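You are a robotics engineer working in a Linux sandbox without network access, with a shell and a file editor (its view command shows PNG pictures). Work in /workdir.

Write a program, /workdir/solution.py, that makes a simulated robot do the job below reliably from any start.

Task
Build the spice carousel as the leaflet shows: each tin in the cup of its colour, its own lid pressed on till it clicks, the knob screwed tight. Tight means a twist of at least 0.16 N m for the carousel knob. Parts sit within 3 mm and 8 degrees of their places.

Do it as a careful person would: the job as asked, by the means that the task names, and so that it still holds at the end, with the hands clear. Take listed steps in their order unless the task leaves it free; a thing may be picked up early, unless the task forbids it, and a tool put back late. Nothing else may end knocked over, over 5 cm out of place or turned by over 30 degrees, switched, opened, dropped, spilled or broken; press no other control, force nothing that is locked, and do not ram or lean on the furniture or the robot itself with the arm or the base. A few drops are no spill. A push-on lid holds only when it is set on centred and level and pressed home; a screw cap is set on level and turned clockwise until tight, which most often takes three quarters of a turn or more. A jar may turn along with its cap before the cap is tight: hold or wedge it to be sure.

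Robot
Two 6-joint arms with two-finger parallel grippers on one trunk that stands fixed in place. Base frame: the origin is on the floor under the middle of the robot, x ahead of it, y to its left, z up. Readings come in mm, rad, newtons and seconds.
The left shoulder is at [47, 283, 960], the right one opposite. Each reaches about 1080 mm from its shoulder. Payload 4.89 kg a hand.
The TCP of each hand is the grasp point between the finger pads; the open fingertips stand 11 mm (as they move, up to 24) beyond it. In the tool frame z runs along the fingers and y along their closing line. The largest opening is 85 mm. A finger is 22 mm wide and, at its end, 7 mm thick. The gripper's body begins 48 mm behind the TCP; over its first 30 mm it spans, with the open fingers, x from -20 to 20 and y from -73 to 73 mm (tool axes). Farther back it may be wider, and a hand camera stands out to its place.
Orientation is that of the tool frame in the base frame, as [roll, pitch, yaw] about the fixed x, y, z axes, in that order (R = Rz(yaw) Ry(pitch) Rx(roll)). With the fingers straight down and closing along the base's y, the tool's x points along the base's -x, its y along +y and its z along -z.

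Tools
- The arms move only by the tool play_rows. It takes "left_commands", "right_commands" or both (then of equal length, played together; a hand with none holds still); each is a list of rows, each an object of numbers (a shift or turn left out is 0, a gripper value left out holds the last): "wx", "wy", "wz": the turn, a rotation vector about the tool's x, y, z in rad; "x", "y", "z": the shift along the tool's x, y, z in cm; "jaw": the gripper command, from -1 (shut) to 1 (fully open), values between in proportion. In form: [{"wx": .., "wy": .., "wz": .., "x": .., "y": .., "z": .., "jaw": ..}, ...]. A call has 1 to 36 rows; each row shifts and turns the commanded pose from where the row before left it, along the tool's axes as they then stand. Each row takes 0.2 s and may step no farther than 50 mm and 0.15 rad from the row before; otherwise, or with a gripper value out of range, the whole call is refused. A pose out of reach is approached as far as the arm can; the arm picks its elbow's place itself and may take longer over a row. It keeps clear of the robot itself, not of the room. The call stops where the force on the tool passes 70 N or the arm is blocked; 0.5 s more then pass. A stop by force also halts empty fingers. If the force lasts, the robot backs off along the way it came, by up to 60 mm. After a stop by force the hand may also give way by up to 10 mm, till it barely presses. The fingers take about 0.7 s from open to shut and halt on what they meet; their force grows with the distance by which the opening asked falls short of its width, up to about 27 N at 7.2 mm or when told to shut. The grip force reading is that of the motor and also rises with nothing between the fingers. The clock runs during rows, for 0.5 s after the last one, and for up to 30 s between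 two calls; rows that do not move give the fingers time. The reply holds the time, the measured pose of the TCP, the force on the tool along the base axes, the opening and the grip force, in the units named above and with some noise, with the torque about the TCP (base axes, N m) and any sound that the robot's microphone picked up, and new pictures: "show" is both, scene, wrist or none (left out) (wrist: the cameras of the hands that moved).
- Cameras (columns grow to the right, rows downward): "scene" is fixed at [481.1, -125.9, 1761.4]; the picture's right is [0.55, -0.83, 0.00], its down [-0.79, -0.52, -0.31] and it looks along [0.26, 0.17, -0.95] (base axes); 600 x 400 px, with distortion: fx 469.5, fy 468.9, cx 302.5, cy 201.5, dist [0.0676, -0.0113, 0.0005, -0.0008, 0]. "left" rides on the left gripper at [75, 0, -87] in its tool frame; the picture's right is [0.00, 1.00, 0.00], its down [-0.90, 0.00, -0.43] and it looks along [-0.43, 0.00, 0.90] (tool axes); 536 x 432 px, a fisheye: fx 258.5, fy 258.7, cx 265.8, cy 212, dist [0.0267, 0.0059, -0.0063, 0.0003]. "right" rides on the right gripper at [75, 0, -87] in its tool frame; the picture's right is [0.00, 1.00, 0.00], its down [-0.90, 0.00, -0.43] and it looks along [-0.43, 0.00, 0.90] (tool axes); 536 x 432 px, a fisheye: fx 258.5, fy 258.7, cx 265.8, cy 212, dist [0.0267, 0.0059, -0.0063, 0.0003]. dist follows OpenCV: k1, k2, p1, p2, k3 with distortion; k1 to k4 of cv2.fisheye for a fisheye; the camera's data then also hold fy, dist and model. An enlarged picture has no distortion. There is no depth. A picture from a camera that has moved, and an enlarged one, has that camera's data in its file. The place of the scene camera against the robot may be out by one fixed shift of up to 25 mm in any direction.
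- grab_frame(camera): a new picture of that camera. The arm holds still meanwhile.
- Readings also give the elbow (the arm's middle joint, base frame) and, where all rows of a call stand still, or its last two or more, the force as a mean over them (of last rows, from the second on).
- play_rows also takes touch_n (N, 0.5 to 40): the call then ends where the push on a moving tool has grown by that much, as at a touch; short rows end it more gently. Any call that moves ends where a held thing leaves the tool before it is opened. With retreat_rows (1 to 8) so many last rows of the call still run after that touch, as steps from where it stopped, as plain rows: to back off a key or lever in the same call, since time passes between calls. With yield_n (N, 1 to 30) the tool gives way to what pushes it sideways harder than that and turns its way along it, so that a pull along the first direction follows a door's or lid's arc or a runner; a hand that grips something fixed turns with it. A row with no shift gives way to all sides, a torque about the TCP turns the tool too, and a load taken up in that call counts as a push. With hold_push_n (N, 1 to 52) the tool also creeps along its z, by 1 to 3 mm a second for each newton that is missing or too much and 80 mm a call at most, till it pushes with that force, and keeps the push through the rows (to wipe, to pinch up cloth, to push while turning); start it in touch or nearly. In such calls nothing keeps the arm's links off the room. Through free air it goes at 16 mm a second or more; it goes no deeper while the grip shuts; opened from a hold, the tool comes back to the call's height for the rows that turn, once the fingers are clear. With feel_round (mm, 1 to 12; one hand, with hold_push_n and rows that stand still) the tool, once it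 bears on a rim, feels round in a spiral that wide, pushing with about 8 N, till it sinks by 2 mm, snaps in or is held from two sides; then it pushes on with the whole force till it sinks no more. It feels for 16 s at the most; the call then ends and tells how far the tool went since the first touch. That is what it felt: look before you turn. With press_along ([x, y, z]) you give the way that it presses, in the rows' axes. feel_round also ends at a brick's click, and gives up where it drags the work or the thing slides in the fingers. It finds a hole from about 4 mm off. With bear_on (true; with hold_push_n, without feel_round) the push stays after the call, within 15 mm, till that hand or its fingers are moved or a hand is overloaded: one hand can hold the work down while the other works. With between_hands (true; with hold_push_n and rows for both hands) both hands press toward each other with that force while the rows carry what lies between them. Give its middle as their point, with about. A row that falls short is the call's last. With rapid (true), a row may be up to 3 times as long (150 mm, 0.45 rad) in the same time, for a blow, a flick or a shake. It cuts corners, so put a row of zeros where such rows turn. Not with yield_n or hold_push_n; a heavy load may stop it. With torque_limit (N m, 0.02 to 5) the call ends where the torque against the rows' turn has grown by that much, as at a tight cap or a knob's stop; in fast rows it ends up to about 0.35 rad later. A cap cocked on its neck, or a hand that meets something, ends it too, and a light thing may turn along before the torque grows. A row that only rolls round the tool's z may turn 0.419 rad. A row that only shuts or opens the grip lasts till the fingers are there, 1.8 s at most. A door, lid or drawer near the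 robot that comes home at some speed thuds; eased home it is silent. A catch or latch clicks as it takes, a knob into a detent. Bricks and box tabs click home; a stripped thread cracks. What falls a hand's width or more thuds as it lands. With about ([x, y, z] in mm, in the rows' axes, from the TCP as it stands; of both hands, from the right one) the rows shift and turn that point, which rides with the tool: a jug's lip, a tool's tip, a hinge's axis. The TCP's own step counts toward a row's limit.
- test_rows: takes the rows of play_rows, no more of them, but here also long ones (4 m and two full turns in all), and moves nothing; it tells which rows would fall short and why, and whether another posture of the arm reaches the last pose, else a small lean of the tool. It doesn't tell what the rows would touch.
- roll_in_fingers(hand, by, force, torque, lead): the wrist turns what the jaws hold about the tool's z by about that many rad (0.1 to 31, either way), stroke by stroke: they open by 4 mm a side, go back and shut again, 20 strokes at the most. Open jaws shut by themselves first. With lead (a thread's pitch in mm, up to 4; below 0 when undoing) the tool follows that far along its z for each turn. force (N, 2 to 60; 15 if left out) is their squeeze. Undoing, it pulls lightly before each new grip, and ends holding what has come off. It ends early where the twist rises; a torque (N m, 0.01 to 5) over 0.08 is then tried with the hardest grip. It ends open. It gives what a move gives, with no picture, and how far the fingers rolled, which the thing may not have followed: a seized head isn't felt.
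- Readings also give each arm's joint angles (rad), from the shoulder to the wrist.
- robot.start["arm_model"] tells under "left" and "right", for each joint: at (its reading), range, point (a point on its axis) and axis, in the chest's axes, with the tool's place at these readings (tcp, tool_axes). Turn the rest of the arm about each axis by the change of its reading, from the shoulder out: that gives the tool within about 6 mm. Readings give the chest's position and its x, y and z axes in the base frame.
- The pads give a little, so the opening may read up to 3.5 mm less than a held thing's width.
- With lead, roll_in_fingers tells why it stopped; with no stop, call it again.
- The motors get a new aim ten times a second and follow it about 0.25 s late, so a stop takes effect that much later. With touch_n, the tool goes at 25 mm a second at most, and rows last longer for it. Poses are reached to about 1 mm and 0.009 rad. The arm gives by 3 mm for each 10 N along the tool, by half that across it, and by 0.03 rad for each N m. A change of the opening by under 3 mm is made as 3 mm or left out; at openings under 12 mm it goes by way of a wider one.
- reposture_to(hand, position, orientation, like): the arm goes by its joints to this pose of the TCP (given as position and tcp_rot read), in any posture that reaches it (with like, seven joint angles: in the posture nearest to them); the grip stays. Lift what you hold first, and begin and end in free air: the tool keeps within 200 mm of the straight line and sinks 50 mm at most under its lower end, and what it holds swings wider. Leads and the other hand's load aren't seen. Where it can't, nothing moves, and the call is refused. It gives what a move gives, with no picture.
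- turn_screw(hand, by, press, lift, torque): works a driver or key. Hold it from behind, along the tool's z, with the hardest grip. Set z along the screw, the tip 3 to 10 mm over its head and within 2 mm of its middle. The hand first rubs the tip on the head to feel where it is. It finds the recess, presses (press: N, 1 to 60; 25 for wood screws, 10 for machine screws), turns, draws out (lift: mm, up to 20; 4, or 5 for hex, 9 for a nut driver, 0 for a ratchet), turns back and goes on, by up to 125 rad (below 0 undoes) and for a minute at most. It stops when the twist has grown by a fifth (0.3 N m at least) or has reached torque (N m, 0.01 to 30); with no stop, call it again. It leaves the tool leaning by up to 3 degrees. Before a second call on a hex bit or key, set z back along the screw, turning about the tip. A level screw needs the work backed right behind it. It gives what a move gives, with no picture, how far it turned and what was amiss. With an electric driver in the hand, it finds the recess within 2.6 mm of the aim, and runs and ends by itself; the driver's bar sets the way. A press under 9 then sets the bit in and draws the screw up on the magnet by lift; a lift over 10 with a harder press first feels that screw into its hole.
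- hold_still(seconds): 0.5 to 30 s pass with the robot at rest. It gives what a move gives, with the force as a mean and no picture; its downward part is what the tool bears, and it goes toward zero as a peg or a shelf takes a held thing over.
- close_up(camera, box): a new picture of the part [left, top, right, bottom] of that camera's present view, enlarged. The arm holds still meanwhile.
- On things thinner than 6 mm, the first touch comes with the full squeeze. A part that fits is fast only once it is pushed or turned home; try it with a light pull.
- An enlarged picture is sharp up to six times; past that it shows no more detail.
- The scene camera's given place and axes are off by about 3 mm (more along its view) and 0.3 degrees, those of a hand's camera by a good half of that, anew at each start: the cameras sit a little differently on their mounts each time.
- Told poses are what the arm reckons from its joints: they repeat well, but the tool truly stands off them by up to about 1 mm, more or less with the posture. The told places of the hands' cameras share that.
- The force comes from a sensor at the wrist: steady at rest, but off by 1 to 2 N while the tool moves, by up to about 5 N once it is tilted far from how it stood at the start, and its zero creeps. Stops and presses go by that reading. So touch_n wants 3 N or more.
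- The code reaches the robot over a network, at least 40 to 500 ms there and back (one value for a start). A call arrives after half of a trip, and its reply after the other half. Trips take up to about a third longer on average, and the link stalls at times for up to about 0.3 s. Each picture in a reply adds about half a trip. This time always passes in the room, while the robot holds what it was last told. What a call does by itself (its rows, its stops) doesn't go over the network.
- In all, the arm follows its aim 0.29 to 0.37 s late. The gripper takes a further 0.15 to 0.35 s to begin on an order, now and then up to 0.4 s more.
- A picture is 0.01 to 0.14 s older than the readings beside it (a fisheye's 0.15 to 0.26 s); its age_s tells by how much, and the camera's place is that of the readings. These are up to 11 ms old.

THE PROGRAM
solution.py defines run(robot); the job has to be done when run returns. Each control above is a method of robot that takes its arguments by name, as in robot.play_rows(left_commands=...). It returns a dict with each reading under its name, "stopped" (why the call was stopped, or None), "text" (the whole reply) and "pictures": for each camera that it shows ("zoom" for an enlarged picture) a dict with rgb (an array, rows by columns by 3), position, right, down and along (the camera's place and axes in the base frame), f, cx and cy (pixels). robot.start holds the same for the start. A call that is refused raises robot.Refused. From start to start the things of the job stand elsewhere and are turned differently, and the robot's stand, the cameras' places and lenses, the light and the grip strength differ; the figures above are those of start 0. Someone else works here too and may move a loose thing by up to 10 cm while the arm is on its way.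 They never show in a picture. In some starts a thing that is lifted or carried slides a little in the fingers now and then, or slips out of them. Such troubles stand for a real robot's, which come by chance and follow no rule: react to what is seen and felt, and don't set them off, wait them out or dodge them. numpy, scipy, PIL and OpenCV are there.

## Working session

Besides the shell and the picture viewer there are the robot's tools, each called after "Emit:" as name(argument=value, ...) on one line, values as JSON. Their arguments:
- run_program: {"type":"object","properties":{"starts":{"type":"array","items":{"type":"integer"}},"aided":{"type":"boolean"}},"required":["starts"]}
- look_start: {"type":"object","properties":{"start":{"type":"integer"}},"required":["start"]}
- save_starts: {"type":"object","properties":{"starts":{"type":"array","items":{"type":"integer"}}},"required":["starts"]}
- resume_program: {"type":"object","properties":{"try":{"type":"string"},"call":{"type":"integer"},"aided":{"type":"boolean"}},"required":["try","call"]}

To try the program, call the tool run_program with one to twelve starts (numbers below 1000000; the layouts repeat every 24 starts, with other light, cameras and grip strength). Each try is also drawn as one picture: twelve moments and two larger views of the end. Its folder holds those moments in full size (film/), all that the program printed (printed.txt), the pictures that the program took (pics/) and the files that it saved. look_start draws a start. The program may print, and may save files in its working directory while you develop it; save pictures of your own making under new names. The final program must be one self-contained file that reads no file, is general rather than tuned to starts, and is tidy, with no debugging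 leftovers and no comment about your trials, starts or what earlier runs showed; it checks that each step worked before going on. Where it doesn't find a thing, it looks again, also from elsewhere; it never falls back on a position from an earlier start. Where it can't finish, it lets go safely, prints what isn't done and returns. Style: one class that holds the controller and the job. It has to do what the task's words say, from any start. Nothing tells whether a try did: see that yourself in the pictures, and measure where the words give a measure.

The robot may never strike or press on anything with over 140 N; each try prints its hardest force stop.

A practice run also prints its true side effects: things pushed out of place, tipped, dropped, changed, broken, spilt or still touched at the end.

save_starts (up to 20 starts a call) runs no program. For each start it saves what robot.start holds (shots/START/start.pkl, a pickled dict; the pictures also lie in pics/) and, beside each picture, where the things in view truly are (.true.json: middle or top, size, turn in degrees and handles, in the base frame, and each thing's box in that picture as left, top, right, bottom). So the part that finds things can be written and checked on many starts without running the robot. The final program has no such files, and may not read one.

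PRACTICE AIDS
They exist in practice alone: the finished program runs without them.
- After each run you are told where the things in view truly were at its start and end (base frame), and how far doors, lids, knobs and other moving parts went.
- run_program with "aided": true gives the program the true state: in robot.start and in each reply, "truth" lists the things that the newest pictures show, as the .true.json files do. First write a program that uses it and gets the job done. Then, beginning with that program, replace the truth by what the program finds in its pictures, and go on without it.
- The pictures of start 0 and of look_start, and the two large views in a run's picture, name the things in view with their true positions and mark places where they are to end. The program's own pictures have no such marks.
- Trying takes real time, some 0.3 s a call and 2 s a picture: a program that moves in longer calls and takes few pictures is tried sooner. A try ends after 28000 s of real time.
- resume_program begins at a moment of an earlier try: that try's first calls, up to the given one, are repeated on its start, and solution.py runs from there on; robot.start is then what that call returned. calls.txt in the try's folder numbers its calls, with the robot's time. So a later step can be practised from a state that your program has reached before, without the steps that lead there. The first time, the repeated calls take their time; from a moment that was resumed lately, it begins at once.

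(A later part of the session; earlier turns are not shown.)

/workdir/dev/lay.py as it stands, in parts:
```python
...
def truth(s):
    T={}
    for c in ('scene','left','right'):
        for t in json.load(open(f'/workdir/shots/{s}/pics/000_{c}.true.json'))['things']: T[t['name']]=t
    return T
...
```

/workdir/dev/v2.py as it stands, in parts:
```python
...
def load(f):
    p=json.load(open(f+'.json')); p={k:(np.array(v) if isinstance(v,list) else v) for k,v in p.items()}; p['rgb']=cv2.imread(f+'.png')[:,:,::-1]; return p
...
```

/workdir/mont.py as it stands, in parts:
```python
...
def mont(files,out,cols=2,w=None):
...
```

View /workdir/pics/m1.png

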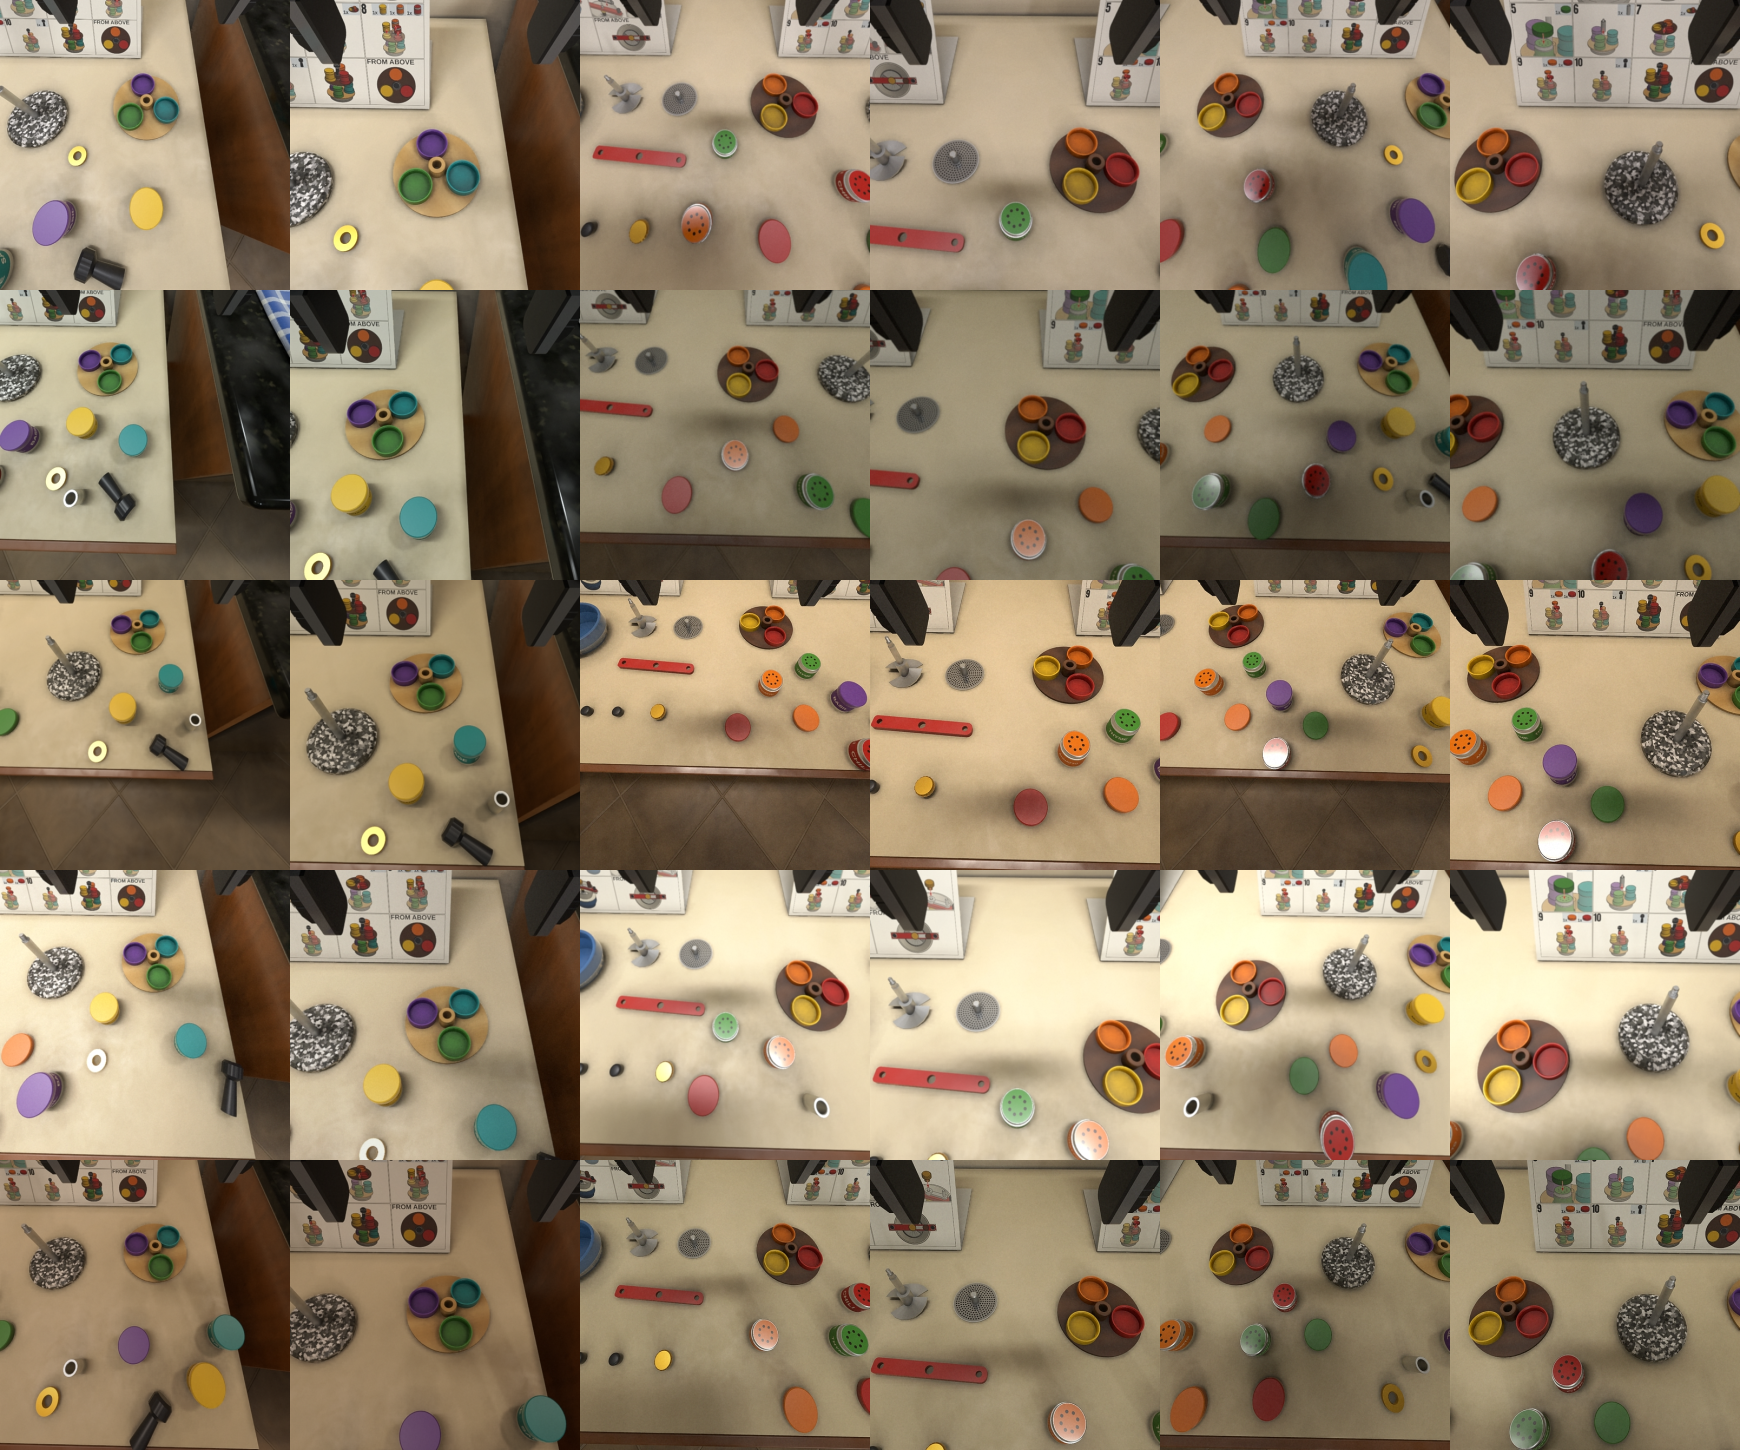

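```bash
cd /workdir && ls -la . src dev runs && cat src/a_head.py
```

```text
.:
total 64
drwxr-xr-x  8 agent agent  4096 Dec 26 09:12 .
drwxr-xr-x 22 root  root   4096 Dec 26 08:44 ..
drwxr-xr-x  2 agent agent  4096 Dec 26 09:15 dev
-rw-r--r--  1 agent agent   644 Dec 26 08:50 mont.py
drwxr-xr-x  2 agent agent  4096 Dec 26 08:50 pics
drwxr-xr-x 18 agent agent  4096 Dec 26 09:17 runs
drwxr-xr-x 14 agent agent  4096 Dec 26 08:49 shots
-rw-r--r--  1 agent agent 23519 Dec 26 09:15 solution.py
drwxr-xr-x  2 agent agent  4096 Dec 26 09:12 src
drwxr-xr-x  3 agent agent  4096 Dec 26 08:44 start0

dev:
total 80
drwxr-xr-x 2 agent agent 4096 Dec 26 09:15 .
drwxr-xr-x 8 agent agent 4096 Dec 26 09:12 ..
-rw-r--r-- 1 agent agent 2596 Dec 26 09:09 ba.pkl
-rw-r--r-- 1 agent agent 3184 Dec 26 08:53 base.py
-rw-r--r-- 1 agent agent 1217 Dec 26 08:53 e1.py
-rw-r--r-- 1 agent agent 1589 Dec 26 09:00 e2.py
-rw-r--r-- 1 agent agent  828 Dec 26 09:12 e3.py
-rw-r--r-- 1 agent agent 1731 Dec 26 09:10 fing.py
-rw-r--r-- 1 agent agent 5061 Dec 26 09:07 fit0.py
-rw-r--r-- 1 agent agent 1208 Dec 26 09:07 fit1.py
-rw-r--r-- 1 agent agent 3270 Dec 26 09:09 fit2.py
-rw-r--r-- 1 agent agent 1455 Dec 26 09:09 fit3.py
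-rw-r--r-- 1 agent agent 1036 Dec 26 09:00 lay.py
-rw-r--r-- 1 agent agent 7898 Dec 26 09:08 obs.pkl
-rw-r--r-- 1 agent agent 1315 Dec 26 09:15 t1.py
-rw-r--r-- 1 agent agent 1081 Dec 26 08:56 v1.py
-rw-r--r-- 1 agent agent 1779 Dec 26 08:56 v2.py
-rw-r--r-- 1 agent agent  878 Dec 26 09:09 v3.py

runs:
total 72
drwxr-xr-x 18 agent agent 4096 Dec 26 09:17 .
drwxr-xr-x  8 agent agent 4096 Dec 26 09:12 ..
drwxr-xr-x  4 agent agent 4096 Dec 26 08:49 002_start0
drwxr-xr-x  4 agent agent 4096 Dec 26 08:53 003_start0
drwxr-xr-x  4 agent agent 4096 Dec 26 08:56 004_start0
drwxr-xr-x  4 agent agent 4096 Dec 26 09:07 005_start0
drwxr-xr-x  4 agent agent 4096 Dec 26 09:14 006_start0
drwxr-xr-x  4 agent agent 4096 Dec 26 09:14 006_start3
drwxr-xr-x  4 agent agent 4096 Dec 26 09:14 006_start7
drwxr-xr-x  4 agent agent 4096 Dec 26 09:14 006_start8
drwxr-xr-x  4 agent agent 4096 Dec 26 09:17 007_start0
drwxr-xr-x  4 agent agent 4096 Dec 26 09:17 007_start2
drwxr-xr-x  4 agent agent 4096 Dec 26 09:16 007_start3
drwxr-xr-x  4 agent agent 4096 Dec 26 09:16 007_start5
drwxr-xr-x  4 agent agent 4096 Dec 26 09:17 007_start6
drwxr-xr-x  4 agent agent 4096 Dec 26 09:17 007_start7
drwxr-xr-x  4 agent agent 4096 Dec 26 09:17 007_start8
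drwxr-xr-x  4 agent agent 4096 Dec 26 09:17 007_start9

src:
total 32
drwxr-xr-x 2 agent agent  4096 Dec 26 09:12 .
drwxr-xr-x 8 agent agent  4096 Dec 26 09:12 ..
-rw-r--r-- 1 agent agent  2219 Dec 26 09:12 a_head.py
-rw-r--r-- 1 agent agent 20472 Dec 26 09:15 b_core.py
"""Builds the spice carousel in the leaflet's order, guided by the hand cameras and the force readings.

Lengths are in mm and angles in degrees. A hand pose is [x, y, z, yaw, tilt]: the jaws always close level,
yaw is the heading away from the hand's camera, and a positive tilt swings the fingers towards that heading.
A part's origin is the middle of its underside and its z axis is the axis that it is turned about.
"""
from types import SimpleNamespace

import cv2
import numpy as np
from scipy.spatial.transform import Rotation

UP = np.array([0.0, 0.0, 1.0])
SIDE = {"left": 1, "right": -1}

# The arm: stretched length, sideways offset of the wrist, last link and tool.
ARM_LENGTH, WRIST_OFFSET, WRIST_LINK, TOOL_LENGTH = 817.0, 134.0, 100.0, 242.0
# How far the fingertips stand beyond the TCP, by opening.
TIP_BY_GAP = ([0, 25, 35, 45, 60, 72, 85.3], [24.3, 23.9, 23.0, 21.7, 18.9, 15.6, 11.0])
# Edges of an open finger pad in the tool frame, with y counted from the pad's face.
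PAD_EDGES = [((-11, 0.25, -24), (-11, 0.25, 6)), ((-7, 0.25, 11), (7, 0.25, 11)), ((9.8, 1, 9.3), (9.8, 6, 9.3)),
             ((11, 6.95, -24), (11, 6.95, 6)), ((11, 1.8, -24), (11, 1.8, 6)), ((11, 2.5, -26.6), (11, 6.2, -26.6)),
             ((-11, 0.7, -26.6), (-11, 3.2, -26.6))]

# Half sections (radius, height) of the turned shapes.
PROFILES = {
    "foot": [(0, 0), (55.8, 0), (56, 12), (50, 18), (6, 18), (6, 137), (4, 138.5), (4, 150), (3, 152), (0, 152)],
    "washer": [(6.9, 0), (15.6, 0), (15.75, 9), (7.3, 9)],
    "spacer": [(6.6, 0), (10, 0), (9.9, 50), (7.4, 50), (6.7, 48.7)],
    "open tin": [(0, 0), (20.8, 0), (21.5, 10), (21.5, 36.3), (20.4, 39), (20.3, 46.5), (18.9, 48), (0, 48)],
    "closed tin": [(0, 0), (20.6, 0), (21.5, 10), (21.5, 39.5), (23.4, 39.6), (23.5, 51.7), (0, 51.7)],
    "lid": [(0, 0), (23.3, 0), (23.5, 12.7), (0, 12.7)],
    "deck": [(6.8, 0), (68.8, 0), (68.9, 6.3), (13, 6.1), (13, 29.7), (7.1, 30)],
    "cup": [(0, 5.8), (25.1, 6.1), (25.3, 20.5), (23.7, 20.5), (22.5, 6.4), (0, 6.4)],
    "knob": [(0, 0), (11, 0), (7.9, 40), (15.9, 46), (15.9, 60), (12, 64), (0, 64)],
}
CUP_CIRCLE, CUP_FLOOR, CUP_RIM = 42.0, 6.0, 20.5

EDGE_SLOPE = 2.5
RAY_STEPS = np.geomspace(0.5, 220, 80)
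```

```bash
cd /workdir && cat src/b_core.py
```

```text
class CarouselBuilder:
    """The controller of both arms and the job that they do."""

    def __init__(self, robot):
        self.robot = robot
        self.state = dict(robot.start)
        self.table = None
        self.parts = {}
        self.clutter = np.zeros((0, 4))
        self.sections = {kind: self.section_mask(profile) for kind, profile in PROFILES.items()}
        self.hands = {}
        for name, side in SIDE.items():
            position, axes = self.measured(name)
            picture = robot.start["pictures"][name]
            self.hands[name] = SimpleNamespace(
                name=name, side=side, lens=picture, held=None, grip=None, gap=85.0,
                base=np.add(self.state["chest position"], robot.start["arm_model"][name]["point"][0]),
                aim=(position, axes), aim_trust=1, pose=np.r_[position, 0.0, 0.0],
                home=np.array([470.0, side * 400.0, position[2], 0.0, 0.0]),
                camera_at=axes.T @ (picture["position"] - position),
                camera_axes=np.array([picture[key] for key in ("right", "down", "along")]) @ axes,
                camera_shift=np.zeros(3), camera_turn=np.eye(3))

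    # ---- geometry of the robot ----

    @staticmethod
    def turn(axis, degrees):
        return Rotation.from_rotvec(np.asarray(axis, float) * np.radians(degrees)).as_matrix()

    @staticmethod
    def frame(pose):
        """The tool's axes, as columns, at one hand pose or an array of them."""
        yaw, tilt = np.radians(pose[..., 3]), np.radians(pose[..., 4:5])
        ahead = np.stack([np.cos(yaw), np.sin(yaw), 0 * yaw], -1)
        across = np.stack([-np.sin(yaw), np.cos(yaw), 0 * yaw], -1)
        return np.stack([-np.cos(tilt) * ahead - np.sin(tilt) * UP, across, np.sin(tilt) * ahead - np.cos(tilt) * UP], -1)

    def posture(self, hand, poses):
        """For each pose: the reach that the arm has to spare, and the middles of its wrist housings."""
        axes = self.frame(poses)
        wrist = poses[:, :3] - TOOL_LENGTH * axes[:, :, 2]
        out = wrist - hand.base
        heading = np.arctan2(out[:, 1], out[:, 0])
        heading += hand.side * np.arcsin(np.minimum(WRIST_OFFSET / np.hypot(out[:, 0], out[:, 1]), 1))
        ahead = np.c_[np.cos(heading), np.sin(heading), 0 * heading]
        across = np.cross(UP, ahead)
        link = np.cross(axes[:, :, 2], across)
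        link /= np.linalg.norm(link, axis=1, keepdims=True)
        knuckle = wrist - WRIST_LINK * link
        spare = ARM_LENGTH - np.hypot(((knuckle - hand.base) * ahead).sum(1), knuckle[:, 2] - hand.base[2])
        roll = np.degrees(np.arctan2((link * axes[:, :, 1]).sum(1), -(link * axes[:, :, 0]).sum(1)))
        wound = np.maximum(abs(roll), abs(poses[:, 3] - np.degrees(heading))) > 166
        housings = np.stack([wrist, knuckle, knuckle + hand.side * 130 * across], 1)
        return np.where(wound, -1000.0, spare), housings

    @staticmethod
    def tip(gap):
        return float(np.interp(gap, *TIP_BY_GAP))

    def hand_boxes(self, gap):
        """Boxes (low corner, high corner) in the tool frame that cover the hand; the camera's come last."""
        half, tip = gap / 2, self.tip(gap)
        finger = [((-11, half, tip - 37.5), (11, half + 7.5, tip)),
                  ((-9, half + 7, tip - 45), (9, half + 13.5, tip - 6)),
                  ((-15, half + 1, tip - 56), (15, half + 32, tip - 39)),
                  ((-15, half + 12, -92), (15, 62 + 0.15 * gap, tip - 54)),
                  ((-20, 0.55 * half, -62), (20, half + 12, tip - 50))]
        mirrored = [((low[0], -high[1], low[2]), (high[0], -low[1], high[2])) for low, high in finger]
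        body = [((-20, -28, -62), (20, 28, -48)), ((-20, -42, -100), (20, 42, -62)), ((-38, -38, -200), (38, 38, -97)),
                ((-55, -17, -122), (-31, 17, -81)), ((38, -6, -126), (70, 6, -102)),
                ((62, -16, -112), (86, 16, -82)), ((72, -16, -118), (98, 16, -97))]
        return np.array(finger + mirrored + body, float)

    def hand_points(self, gap):
        """Points on the hand's skin, in the tool frame."""
        points = []
        for low, high in self.hand_boxes(gap):
            counts = np.ceil((high - low) / np.interp(high[2], [-95, 0], [19, 7])).astype(int) + 1
            grid = np.stack(np.meshgrid(*map(np.linspace, low, high, counts)), -1).reshape(-1, 3)
            points.append(grid[((grid == low) | (grid == high)).any(1)])
        return np.concatenate(points)

    # ---- commands ----

    def call(self, control, **arguments):
        reply = getattr(self.robot, control)(**arguments)
        self.state.update(reply)
        return reply

    def measured(self, name):
        return (np.array(self.state[name + "_position"], float),
                Rotation.from_euler("xyz", self.state[name + "_tcp_rot"]).as_matrix())

    def reading(self, hand, what):
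        return np.array(self.state[f"{hand.name}_{what}"], float)

    def resync(self, hand):
        """Takes the measured pose as the commanded one, after a call that chose its own end."""
        position, axes = hand.aim = self.measured(hand.name)
        hand.aim_trust = 0
        yaw = np.degrees(np.arctan2(-axes[0, 1], axes[1, 1]))
        yaw += 360 * np.round((hand.pose[3] - yaw) / 360)
        hand.pose = np.r_[position, yaw, np.degrees(np.arctan2(-axes[2, 0], -axes[2, 2]))]

    def glide(self, hand, *waypoints, step=35.0, free=True, **options):
        """Moves straight through the waypoints. Returns why it was stopped, or None."""
        poses, last = [], hand.pose
        for goal in waypoints:
            change = goal - last
            count = int(np.ceil(max(np.linalg.norm(change[:3]) / step, np.hypot(*change[3:]) / 7.5, 0.01)))
            poses += list(last + change * np.arange(1, count + 1)[:, None] / count) + [goal]
            last = goal
        poses.append(last)
        position, axes = hand.aim
        rows = []
        for pose in poses:
            shift = axes.T @ (pose[:3] - position) / 10
            twist = Rotation.from_matrix(axes.T @ self.frame(pose)).as_rotvec()
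            rows.append(dict(zip(("x", "y", "z", "wx", "wy", "wz"), map(float, np.round(np.r_[shift, twist], 6)))))
            position, axes = pose[:3], self.frame(pose)
        for first in range(0, len(rows), 36):
            reply = self.call("play_rows", **{hand.name + "_commands": rows[first:first + 36]}, **options)
            hand.pose = poses[min(first + 35, len(poses) - 1)].copy()
            if reply["stopped"]:
                self.resync(hand)
                return reply["stopped"]
        hand.aim = (position, axes)
        if free:
            # The joints stick a little, so each reading only nudges the estimate of the commanded pose.
            true_position, true_axes = self.measured(hand.name)
            gain = 1.0 if np.linalg.norm(true_position - position) > 2.5 else max(1 / (hand.aim_trust + 1), 0.3)
            hand.aim_trust += 1
            twist = Rotation.from_matrix(axes.T @ true_axes).as_rotvec()
            hand.aim = (position + gain * (true_position - position), axes @ Rotation.from_rotvec(gain * twist).as_matrix())
        return None

    def jaws(self, hand, gap):
        """Drives the jaws towards an opening and returns the one that they reach."""
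        self.call("play_rows", **{hand.name + "_commands": [{"jaw": float(np.clip(gap / 42.5 - 1, -1, 1))}]})
        hand.gap = float(self.reading(hand, "finger_gap"))
        return hand.gap

    # ---- pictures ----

    def snap(self, hand, point, radius):
        """An enlarged picture of the ball of that radius round a point, from the hand's camera."""
        position, axes = self.measured(hand.name)
        lens = hand.lens
        ray = hand.camera_axes @ (axes.T @ (point - position) - hand.camera_at)
        off_axis = np.hypot(*ray[:2]) + 1e-9
        middle = np.array([lens["cx"], lens["cy"]]) + lens["f"] * np.arctan2(off_axis, ray[2]) * ray[:2] / off_axis
        size = np.array(lens["rgb"].shape[1::-1])
        half = np.clip(lens["f"] * np.arctan(radius / np.linalg.norm(ray)), 36, size[1] / 2)
        middle = np.clip(middle, half, size - half)
        box = [int(round(edge)) for edge in np.r_[middle - half, middle + half]]
        picture = self.robot.close_up(camera=hand.name, box=box)["pictures"]["zoom"]
        looks = np.array([picture[key] for key in ("right", "down", "along")])
        return SimpleNamespace(
            rgb=picture["rgb"], f=picture["f"], centre=np.array([picture["cx"], picture["cy"]]), slopes={},
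            origin=picture["position"] + axes @ hand.camera_shift, axes=looks @ axes @ hand.camera_turn.T @ axes.T,
            tool=(position, axes), boxes=self.hand_boxes(hand.gap)[:-3])

    @staticmethod
    def project(view, points):
        rays = (points - view.origin) @ view.axes.T
        return view.centre + view.f * rays[..., :2] / np.maximum(rays[..., 2:], 1e-3)

    @staticmethod
    def sample(image, pixels):
        pixels = pixels.astype(np.float32)
        return cv2.remap(image, pixels[..., 0], pixels[..., 1], cv2.INTER_LINEAR)

    @staticmethod
    def edge_field(image, blur):
        """The colour structure tensor of an image as (energy, cos 2a, sin 2a); a is the direction across the edge."""
        smooth = cv2.GaussianBlur(np.sqrt(image.astype(np.float32) + 12) * 22, (0, 0), blur)
        dx, dy = (cv2.Sobel(smooth, -1, *order) * (blur / 8) for order in ((1, 0), (0, 1)))
        return np.stack([(dx * dx + dy * dy).sum(2), (dx * dx - dy * dy).sum(2), 2 * (dx * dy).sum(2)], -1)

    def across(self, view, blur, pixels, normals):
        """At pixels (n x m) along n normals: the slope across the edge, and how well an edge there agrees (-1 to 1)."""
        if blur not in view.slopes:
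            view.slopes[blur] = self.edge_field(view.rgb, blur)
        field = self.sample(view.slopes[blur], pixels)
        nx, ny = normals[:, :1], normals[:, 1:]
        lean = field[..., 1] * (nx * nx - ny * ny) + field[..., 2] * 2 * nx * ny
        return np.sqrt(np.maximum(field[..., 0] + lean, 0) / 2), lean / (field[..., 0] + EDGE_SLOPE ** 2)

    def normals(self, view, points, tangents):
        pixels = self.project(view, points)
        along = self.project(view, points + 0.1 * tangents) - pixels
        return pixels, along[:, ::-1] * [-1, 1] / (np.linalg.norm(along, axis=1, keepdims=True) + 1e-9)

    def nearest_edges(self, view, pixels, normals, reach):
        """How far along each normal the likeliest edge within reach lies, and its weight."""
        steps = np.arange(-np.ceil(reach) - 0.5, np.ceil(reach) + 0.6, 0.5)
        slope, _ = self.across(view, 1.0, pixels[:, None] + normals[:, None] * steps[:, None], normals)
        inner = slope[:, 1:-1]
        merit = ((inner >= slope[:, :-2]) & (inner > slope[:, 2:])) * inner * np.exp(-(steps[1:-1] / reach) ** 2)
        best, each = merit.argmax(1) + 1, np.arange(len(pixels))
        before, peak, after = (slope[each, best + k] for k in (-1, 0, 1))
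        offset = steps[best] + 0.25 * (before - after) / np.minimum(before - 2 * peak + after, -1e-6)
        weight = (merit.max(1) > 0) * peak ** 2 / (peak ** 2 + 9 * EDGE_SLOPE ** 2) / (1 + (2.5 * offset / reach) ** 2)
        return np.where(weight > 0, offset, 0), weight

    # ---- fitting shapes to pictures ----

    @staticmethod
    def section_mask(profile):
        mask = np.zeros((800, 400), np.uint8)
        cv2.fillPoly(mask, [np.round((np.array(profile) + [0, 1]) * 5).astype(np.int32)], 1)
        axis = mask[:, 0].copy()
        mask = cv2.erode(mask, np.ones((3, 3), np.uint8))
        mask[:, 0] = axis
        return mask > 0

    @staticmethod
    def cup_offset(index):
        angle = np.radians(120 * index)
        return CUP_CIRCLE * np.array([np.cos(angle), np.sin(angle), 0])

    def solids(self, part):
        """The turned shapes that a part consists of, each with its offset."""
        cups = [("cup", self.cup_offset(index)) for index in range(3)] if part.kind == "deck" else []
        return [(part.kind, np.zeros(3))] + cups

    def hidden(self, view, points, blockers):
        """Which points are outside the picture or behind the hand or one of the blockers."""
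        pixels = self.project(view, points)
        hidden = ((pixels < 4) | (pixels > np.array(view.rgb.shape[1::-1]) - 5)).any(1)
        rays = view.origin - points
        position, axes = view.tool
        start, way = ((points - position) @ axes)[:, None], (rays @ axes)[:, None] + 1e-9
        low, high = (view.boxes[:, 0] - 0.7 - start) / way, (view.boxes[:, 1] + 0.7 - start) / way
        hidden |= (np.maximum(np.minimum(low, high).max(2), 0) < np.maximum(low, high).min(2)).any(1)
        rays /= np.linalg.norm(rays, axis=1, keepdims=True)
        for part in blockers:
            for kind, offset in self.solids(part):
                size = np.max(PROFILES[kind], 0)
                start, way = (points - part.pos) @ part.rot - offset, rays @ part.rot
                miss = np.linalg.norm(np.cross(start - UP * size[1] / 2, way), axis=1)
                near = np.flatnonzero(~hidden & (miss < np.hypot(size[0], size[1] / 2) + 1))
                probe = start[near, None] + way[near, None] * RAY_STEPS[:, None]
                rows = np.clip(probe[..., 2] * 5 + 5.5, 0, 799).astype(int)
                columns = np.minimum(np.hypot(probe[..., 0], probe[..., 1]) * 5 + 0.5, 399).astype(int)
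                hidden[near] = self.sections[kind][rows, columns].any(1)
        return hidden

    def contour(self, view, part, blockers, spacing):
        """Points and tangents, in the part's frame, of those of its edges and outlines that the view shows."""
        points, tangents = [], []
        for kind, offset in self.solids(part):
            eye = (view.origin - part.pos) @ part.rot - offset
            profile = PROFILES[kind]
            for (r0, z0), (r1, z1) in zip(profile, profile[1:] + profile[:1]):
                if r0 == 0:
                    continue
                angles = np.linspace(0, 2 * np.pi, int(np.clip(2 * np.pi * r0 / spacing, 16, 150)), endpoint=False)
                points.append(offset + np.c_[r0 * np.cos(angles), r0 * np.sin(angles), z0 + 0 * angles])
                tangents.append(np.c_[-np.sin(angles), np.cos(angles), 0 * angles])
                grazing = (r0 + (r1 - r0) / (z1 - z0) * (eye[2] - z0)) / (np.hypot(*eye[:2]) + 1e-9) if z1 - z0 > 4 else 1
                if abs(grazing) < 0.95:
                    for angle in np.arctan2(eye[1], eye[0]) + np.array([-1, 1]) * np.arccos(grazing):
                        ends = np.array([[r * np.cos(angle), r * np.sin(angle), z] for r, z in ((r0, z0), (r1, z1))])
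                        line = np.linspace(*ends, int((z1 - z0) / spacing / 1.5) + 3)[1:-1]
                        points.append(offset + line)
                        tangents.append(np.tile((ends[1] - ends[0]) / np.linalg.norm(ends[1] - ends[0]), (len(line), 1)))
        points, tangents = np.concatenate(points), np.concatenate(tangents)
        seen = ~self.hidden(view, points @ part.rot.T + part.pos, [part] + blockers)
        return points[seen], tangents[seen]

    @staticmethod
    def moved(part, twist, pivot):
        """A copy of the part, shifted by twist[:3] and turned about the pivot by the rotation vector twist[3:]."""
        turn = Rotation.from_rotvec(twist[3:]).as_matrix()
        return SimpleNamespace(**{**vars(part), "pos": pivot + turn @ (part.pos - pivot) + twist[:3], "rot": turn @ part.rot})

    def align(self, view, edges, body, freedoms, pivot, reaches):
        """Fits the pose of a body to the picture's edges; edges(body) gives the points and tangents in its frame.

        Each row of freedoms is a twist that the body may make, scaled to the size that is to be expected.
        """
        amounts = np.zeros(len(freedoms))
        pixel = np.linalg.norm(pivot - view.origin) / view.f
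        for index, reach in enumerate(reaches):
            now = self.moved(body, amounts @ freedoms, pivot)
            if index % 3 == 0:
                local, directions = edges(now)
            if len(local) < 12:
                break
            points = local @ now.rot.T + now.pos
            pixels, normals = self.normals(view, points, directions @ now.rot.T)
            offset, weight = self.nearest_edges(view, pixels, normals, max(reach / pixel, 1.5))
            weight *= (pixel / 0.6) ** 2 * 200 / len(points)
            effects = np.array([((self.project(view, points + 0.01 * (twist[:3] + np.cross(twist[3:], points - pivot)))
                                  - pixels) * normals).sum(1) * 100 for twist in freedoms])
            amounts += np.linalg.solve((effects * weight) @ effects.T + np.eye(len(amounts)), effects @ (weight * offset) - amounts)
        return self.moved(body, amounts @ freedoms, pivot)

    def sweep(self, view, local, directions, body, shifts, blur):
        """How well the edges of a body agree with the picture at each of the shifts."""
        if len(local) < 12:
            return np.full(len(shifts), -1.0)
        points = local @ body.rot.T + body.pos
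        _, normals = self.normals(view, points, directions @ body.rot.T)
        return self.across(view, blur, self.project(view, points[:, None] + shifts), normals)[1].mean(0)

    def fit(self, view, part, freedoms, search, blockers=(), turns=(np.zeros(3),), pivot=None):
        """Finds a part near its supposed pose; returns a copy of it with the fitted pose and a score.

        It is first sought as far as search along the first two freedoms, at each of the trial turns.
        """
        blockers = list(blockers)
        pivot = self.middle(part) if pivot is None else pivot
        pixel = np.linalg.norm(pivot - view.origin) / view.f
        pitch = max(search / 14, 0.7, pixel)
        blur = max(1.0, round(0.6 * pitch / pixel))
        ways = freedoms[:2, :3] / np.linalg.norm(freedoms[:2, :3], axis=1, keepdims=True)
        ticks = np.arange(-np.ceil(search / pitch), np.ceil(search / pitch) + 1) * pitch
        shifts = np.stack(np.meshgrid(ticks, ticks), -1).reshape(-1, 2) @ ways
        best = (-np.inf, part)
        for turn in turns:
            trial = self.moved(part, np.r_[0, 0, 0, turn], pivot)
            scores = self.sweep(view, *self.contour(view, trial, blockers, 5.0), trial, shifts, blur)
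            if scores.max() > best[0]:
                best = (scores.max(), self.moved(trial, np.r_[shifts[scores.argmax()], 0, 0, 0], pivot))
        found = self.align(view, lambda body: self.contour(view, body, blockers, 2.0), best[1], freedoms, pivot,
                           np.array([1.6, 1.3, 1.0, 0.8, 0.6, 0.5, 0.4]) * max(1.0, pitch / 1.2))
        local, directions = self.contour(view, found, blockers, 2.0)
        found.score = float(self.sweep(view, local, directions, found, np.zeros((1, 3)), max(1.0, round(0.25 / pixel)))[0])
        found.edge_count = len(local)
        return found

    @staticmethod
    def middle(part):
        return part.pos + part.rot[:, 2] * np.max(PROFILES[part.kind], 0)[1] / 2

    def calibrate(self, hand):
        """Corrects the pose of the hand's camera from where it sees the open finger pads. Returns the fit's score."""
        hand.camera_shift, hand.camera_turn = np.zeros(3), np.eye(3)
        position, axes = self.measured(hand.name)
        view = self.snap(hand, position - 6 * axes[:, 2], 70)
        ends = (np.array(PAD_EDGES) + [0, self.reading(hand, "finger_gap") / 2, 0])
        ends = np.concatenate([ends, ends * [1, -1, 1]])
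        local = np.linspace(ends[:, 0], ends[:, 1], 14).reshape(-1, 3)
        directions = np.tile(ends[:, 1] - ends[:, 0], (14, 1))
        directions /= np.linalg.norm(directions, axis=1, keepdims=True)
        pads = SimpleNamespace(pos=position, rot=axes)
        ticks = np.arange(-7.2, 7.3, 0.6)
        shifts = np.stack(np.meshgrid(ticks, ticks, ticks), -1).reshape(-1, 3)
        pads.pos = position + shifts[self.sweep(view, local, directions, pads, shifts, 1.0).argmax()]
        pads = self.align(view, lambda body: (local, directions), pads, np.diag([3, 3, 3, 0.006, 0.006, 0.006]),
                          position, [0.9, 0.8, 0.6, 0.6, 0.5, 0.5])
        hand.camera_turn = pads.rot.T @ axes
        hand.camera_shift = pads.rot.T @ (view.origin - pads.pos) - axes.T @ (view.origin - position)
        return float(self.sweep(view, local, directions, pads, np.zeros((1, 3)), 1.0)[0])
```

```bash
cd /workdir && cat dev/e3.py dev/lay.py dev/t1.py mont.py
```

```text
def run(robot):
    import pickle
    b=CarouselBuilder(robot); out={'views':[],'cal':{}}
    raw=[]; snap=b.snap
    def s2(*a):
        v=snap(*a); raw.append(v); return v
    b.snap=s2
    for hn,ys in (('right',[-200]),('left',[360,80])):
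        h=b.hands[hn]
        for i,y in enumerate(ys):
            b.glide(h,np.array([800,y,1070,0,10.]),step=45)
            if i==0:
                sc=b.calibrate(h); print(hn,round(sc,2),h.camera_shift.round(2),np.degrees(Rotation.from_matrix(h.camera_turn).as_rotvec()).round(2))
                out['cal'][hn]=(raw[-1],b.reading(h,'finger_gap'))
            for x in (720,930):
                out['views'].append(b.snap(h,np.array([x,y,740.]),230))
        if hn=='right': b.glide(h,h.home,step=45)
    for v in raw: v.slopes={}
    pickle.dump(out,open('survey.pkl','wb'))
import json, numpy as np
def truth(s):
    T={}
    for c in ('scene','left','right'):
        for t in json.load(open(f'/workdir/shots/{s}/pics/000_{c}.true.json'))['things']: T[t['name']]=t
    return T
if __name__=='__main__':
  for s in range(12):
    T=truth(s); f=np.array(T['carousel foot']['centre'][:2])
    o={n:(np.array(t['centre'][:2]),t['size'][0]/2 if 'knob' not in n else 33) for n,t in T.items() if 'foot' not in n}
    res=[]
    for D in (850,870,890,910):
        best=None
        for x in range(600,930,5):
            for y in range(-120,121,5):
                d=np.hypot(x-60,420+abs(y))
                if d>D: continue
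                bl=[n for n,(c,r) in o.items() if np.hypot(*(c-[x,y]))<r+(75 if 'washer' not in n else 66)]
                k=(len(bl),np.hypot(*(f-[x,y])))
                if best is None or k<best[0]: best=(k,x,y,bl)
        res.append(f'{D}:{best[1]},{best[2]} n={best[0][0]}')
    print(s,f,res,'knob yaw',T['carousel knob']['yaw'],'decks',T['herb deck']['yaw'],T['spice deck']['yaw'])
import sys; sys.path[:0]=['dev','.']
from solution import *
import pickle,time
pics=pickle.load(open('runs/005_start0/pics.pkl','rb'))
class Fake:
    start=pickle.load(open('shots/0/start.pkl','rb'))
    def close_up(s,camera,box): return {'pictures':{'zoom':s.p}}
f=Fake(); b=CarouselBuilder(f)
def setp(p):
    f.p=p; b.state[p['hand']+'_position']=p['tcp'][0]; b.state[p['hand']+'_tcp_rot']=Rotation.from_matrix(p['tcp'][1]).as_euler('xyz'); return b.hands[p['hand']]
for i in (0,29):
    h=setp(pics[i]); t=time.time(); sc=b.calibrate(h); print(h.name,sc,h.camera_shift.round(2),np.degrees(Rotation.from_matrix(h.camera_turn).as_rotvec()).round(2),time.time()-t)
KIND={'basil tin':'closed tin','thrust washer':'washer','herb deck':'deck','spice deck':'deck','spacer tube':'spacer','carousel foot':'foot','chili tin':'open tin','green tin lid':'lid'}
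for p in pics:
    if p['name'] not in KIND or (p['name']=='carousel foot' and p['f']>1500): continue
    h=setp(p); v=b.snap(h,p['true'],40); k=KIND[p['name']]; t=time.time()
    part=SimpleNamespace(kind=k,pos=p['true']+[4,-5,0.],rot=b.turn(UP,{'herb deck':7,'spice deck':23}.get(p['name'],0)))
    q=b.fit(v,part,np.diag([5,5,1.5,0,0,.05*(k=='deck')]),10)
    print(p['name'],(q.pos-p['true']).round(2),round(q.score,2),q.edge_count,round(time.time()-t,2))
import sys, cv2, numpy as np
def mont(files,out,cols=2,w=None):
    ims=[cv2.imread(f) if isinstance(f,str) else f for f in files]
    if w: ims=[cv2.resize(i,(w,int(i.shape[0]*w/i.shape[1])),interpolation=cv2.INTER_AREA if i.shape[1]>w else cv2.INTER_CUBIC) for i in ims]
    H=max(i.shape[0] for i in ims);W=max(i.shape[1] for i in ims)
    rows=(len(ims)+cols-1)//cols
    M=np.zeros((rows*H,cols*W,3),np.uint8)
    for k,i in enumerate(ims):
        M[k//cols*H:k//cols*H+i.shape[0],k%cols*W:k%cols*W+i.shape[1]]=i
    cv2.imwrite(out,M)
if __name__=='__main__':
    mont(sys.argv[4:],sys.argv[1],int(sys.argv[2]),int(sys.argv[3]) or None)
```

View /workdir/start0/pics/000_scene.png

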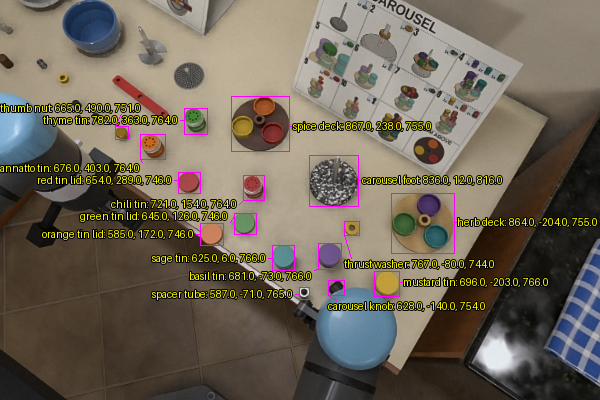

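```bash
cd /workdir && python3 - <<'E'
import sys; sys.path[:0]=['dev','.']
from lay import *
T=truth(0)
for n,t in T.items(): print(n,{k:v for k,v in t.items() if k not in('name','box')})
import pickle,cv2
from mont import mont
d=pickle.load(open('runs/007_start0/survey.pkl','rb'))
print([ (v.rgb.shape,round(v.f)) for v in d['views']])
mont([v.rgb[...,::-1].copy() for v in d['views']],'pics/m.png',3,520)
E
ls runs/007_start0 runs/007_start0/pics
```

```text
carousel foot {'centre': [836.0, 12.0, 816.0], 'size': [112.0, 112.0, 152.0], 'yaw': -63.0, 'tilt': 0, 'foot_top_z': [740.0, 892.0]}
thrust washer {'centre': [767.0, -80.0, 744.0], 'size': [32.0, 32.0, 9.0], 'yaw': 124.0, 'tilt': 0, 'foot_top_z': [740.0, 749.0]}
spacer tube {'centre': [587.0, -71.0, 765.0], 'size': [20.0, 20.0, 50.0], 'yaw': -125.0, 'tilt': 0, 'foot_top_z': [740.0, 790.0]}
herb deck {'centre': [864.0, -204.0, 755.0], 'size': [138.0, 138.0, 30.0], 'yaw': -139.0, 'tilt': 0, 'foot_top_z': [740.0, 770.0]}
thyme tin {'centre': [782.0, 363.0, 764.0], 'size': [43.0, 43.0, 48.0], 'yaw': -147.0, 'tilt': 0, 'foot_top_z': [740.0, 788.0]}
sage tin {'centre': [625.0, 6.0, 766.0], 'size': [47.0, 47.0, 52.0], 'yaw': -45.0, 'tilt': 0, 'foot_top_z': [740.0, 792.0]}
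basil tin {'centre': [681.0, -73.0, 766.0], 'size': [47.0, 47.0, 52.0], 'yaw': -126.0, 'tilt': 0, 'foot_top_z': [740.0, 792.0]}
spice deck {'centre': [867.0, 238.0, 755.0], 'size': [138.0, 138.0, 30.0], 'yaw': -70.0, 'tilt': 0, 'foot_top_z': [740.0, 770.0]}
chili tin {'centre': [721.0, 154.0, 764.0], 'size': [43.0, 43.0, 48.0], 'yaw': 87.0, 'tilt': 0, 'foot_top_z': [740.0, 788.0]}
annatto tin {'centre': [676.0, 403.0, 764.0], 'size': [43.0, 43.0, 48.0], 'yaw': 84.0, 'tilt': 0, 'foot_top_z': [740.0, 788.0]}
mustard tin {'centre': [696.0, -203.0, 766.0], 'size': [47.0, 47.0, 52.0], 'yaw': 144.0, 'tilt': 0, 'foot_top_z': [740.0, 792.0]}
green tin lid {'centre': [645.0, 126.0, 746.0], 'size': [47.0, 47.0, 13.0], 'yaw': -141.0, 'tilt': 0, 'foot_top_z': [740.0, 753.0]}
red tin lid {'centre': [654.0, 289.0, 746.0], 'size': [47.0, 47.0, 13.0], 'yaw': -61.0, 'tilt': 0, 'foot_top_z': [740.0, 753.0]}
orange tin lid {'centre': [585.0, 172.0, 746.0], 'size': [47.0, 47.0, 13.0], 'yaw': -133.0, 'tilt': 0, 'foot_top_z': [740.0, 753.0]}
carousel knob {'centre': [628.0, -140.0, 754.0], 'size': [32.0, 32.0, 64.0], 'yaw': -107.0, 'tilt': 83, 'foot_top_z': [734.0, 774.0]}
thumb nut {'centre': [665.0, 490.0, 751.0], 'size': [27.0, 27.0, 22.0], 'yaw': -91.0, 'tilt': 0, 'foot_top_z': [740.0, 762.0]}
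[((536, 536, 3), 361), ((536, 536, 3), 476), ((536, 536, 3), 359), ((536, 536, 3), 476), ((536, 536, 3), 361), ((536, 536, 3), 473)]
runs/007_start0:
calls.txt
film
film.png
pics
printed.txt
solution.py
survey.pkl

runs/007_start0/pics:
000_left.json
000_left.png
000_right.json
000_right.png
000_scene.json
000_scene.png
002_zoom.json
002_zoom.png
003_zoom.json
003_zoom.png
004_zoom.json
004_zoom.png
008_zoom.json
008_zoom.png
009_zoom.json
009_zoom.png
010_zoom.json
010_zoom.png
013_zoom.json
013_zoom.png
014_zoom.json
014_zoom.png
```

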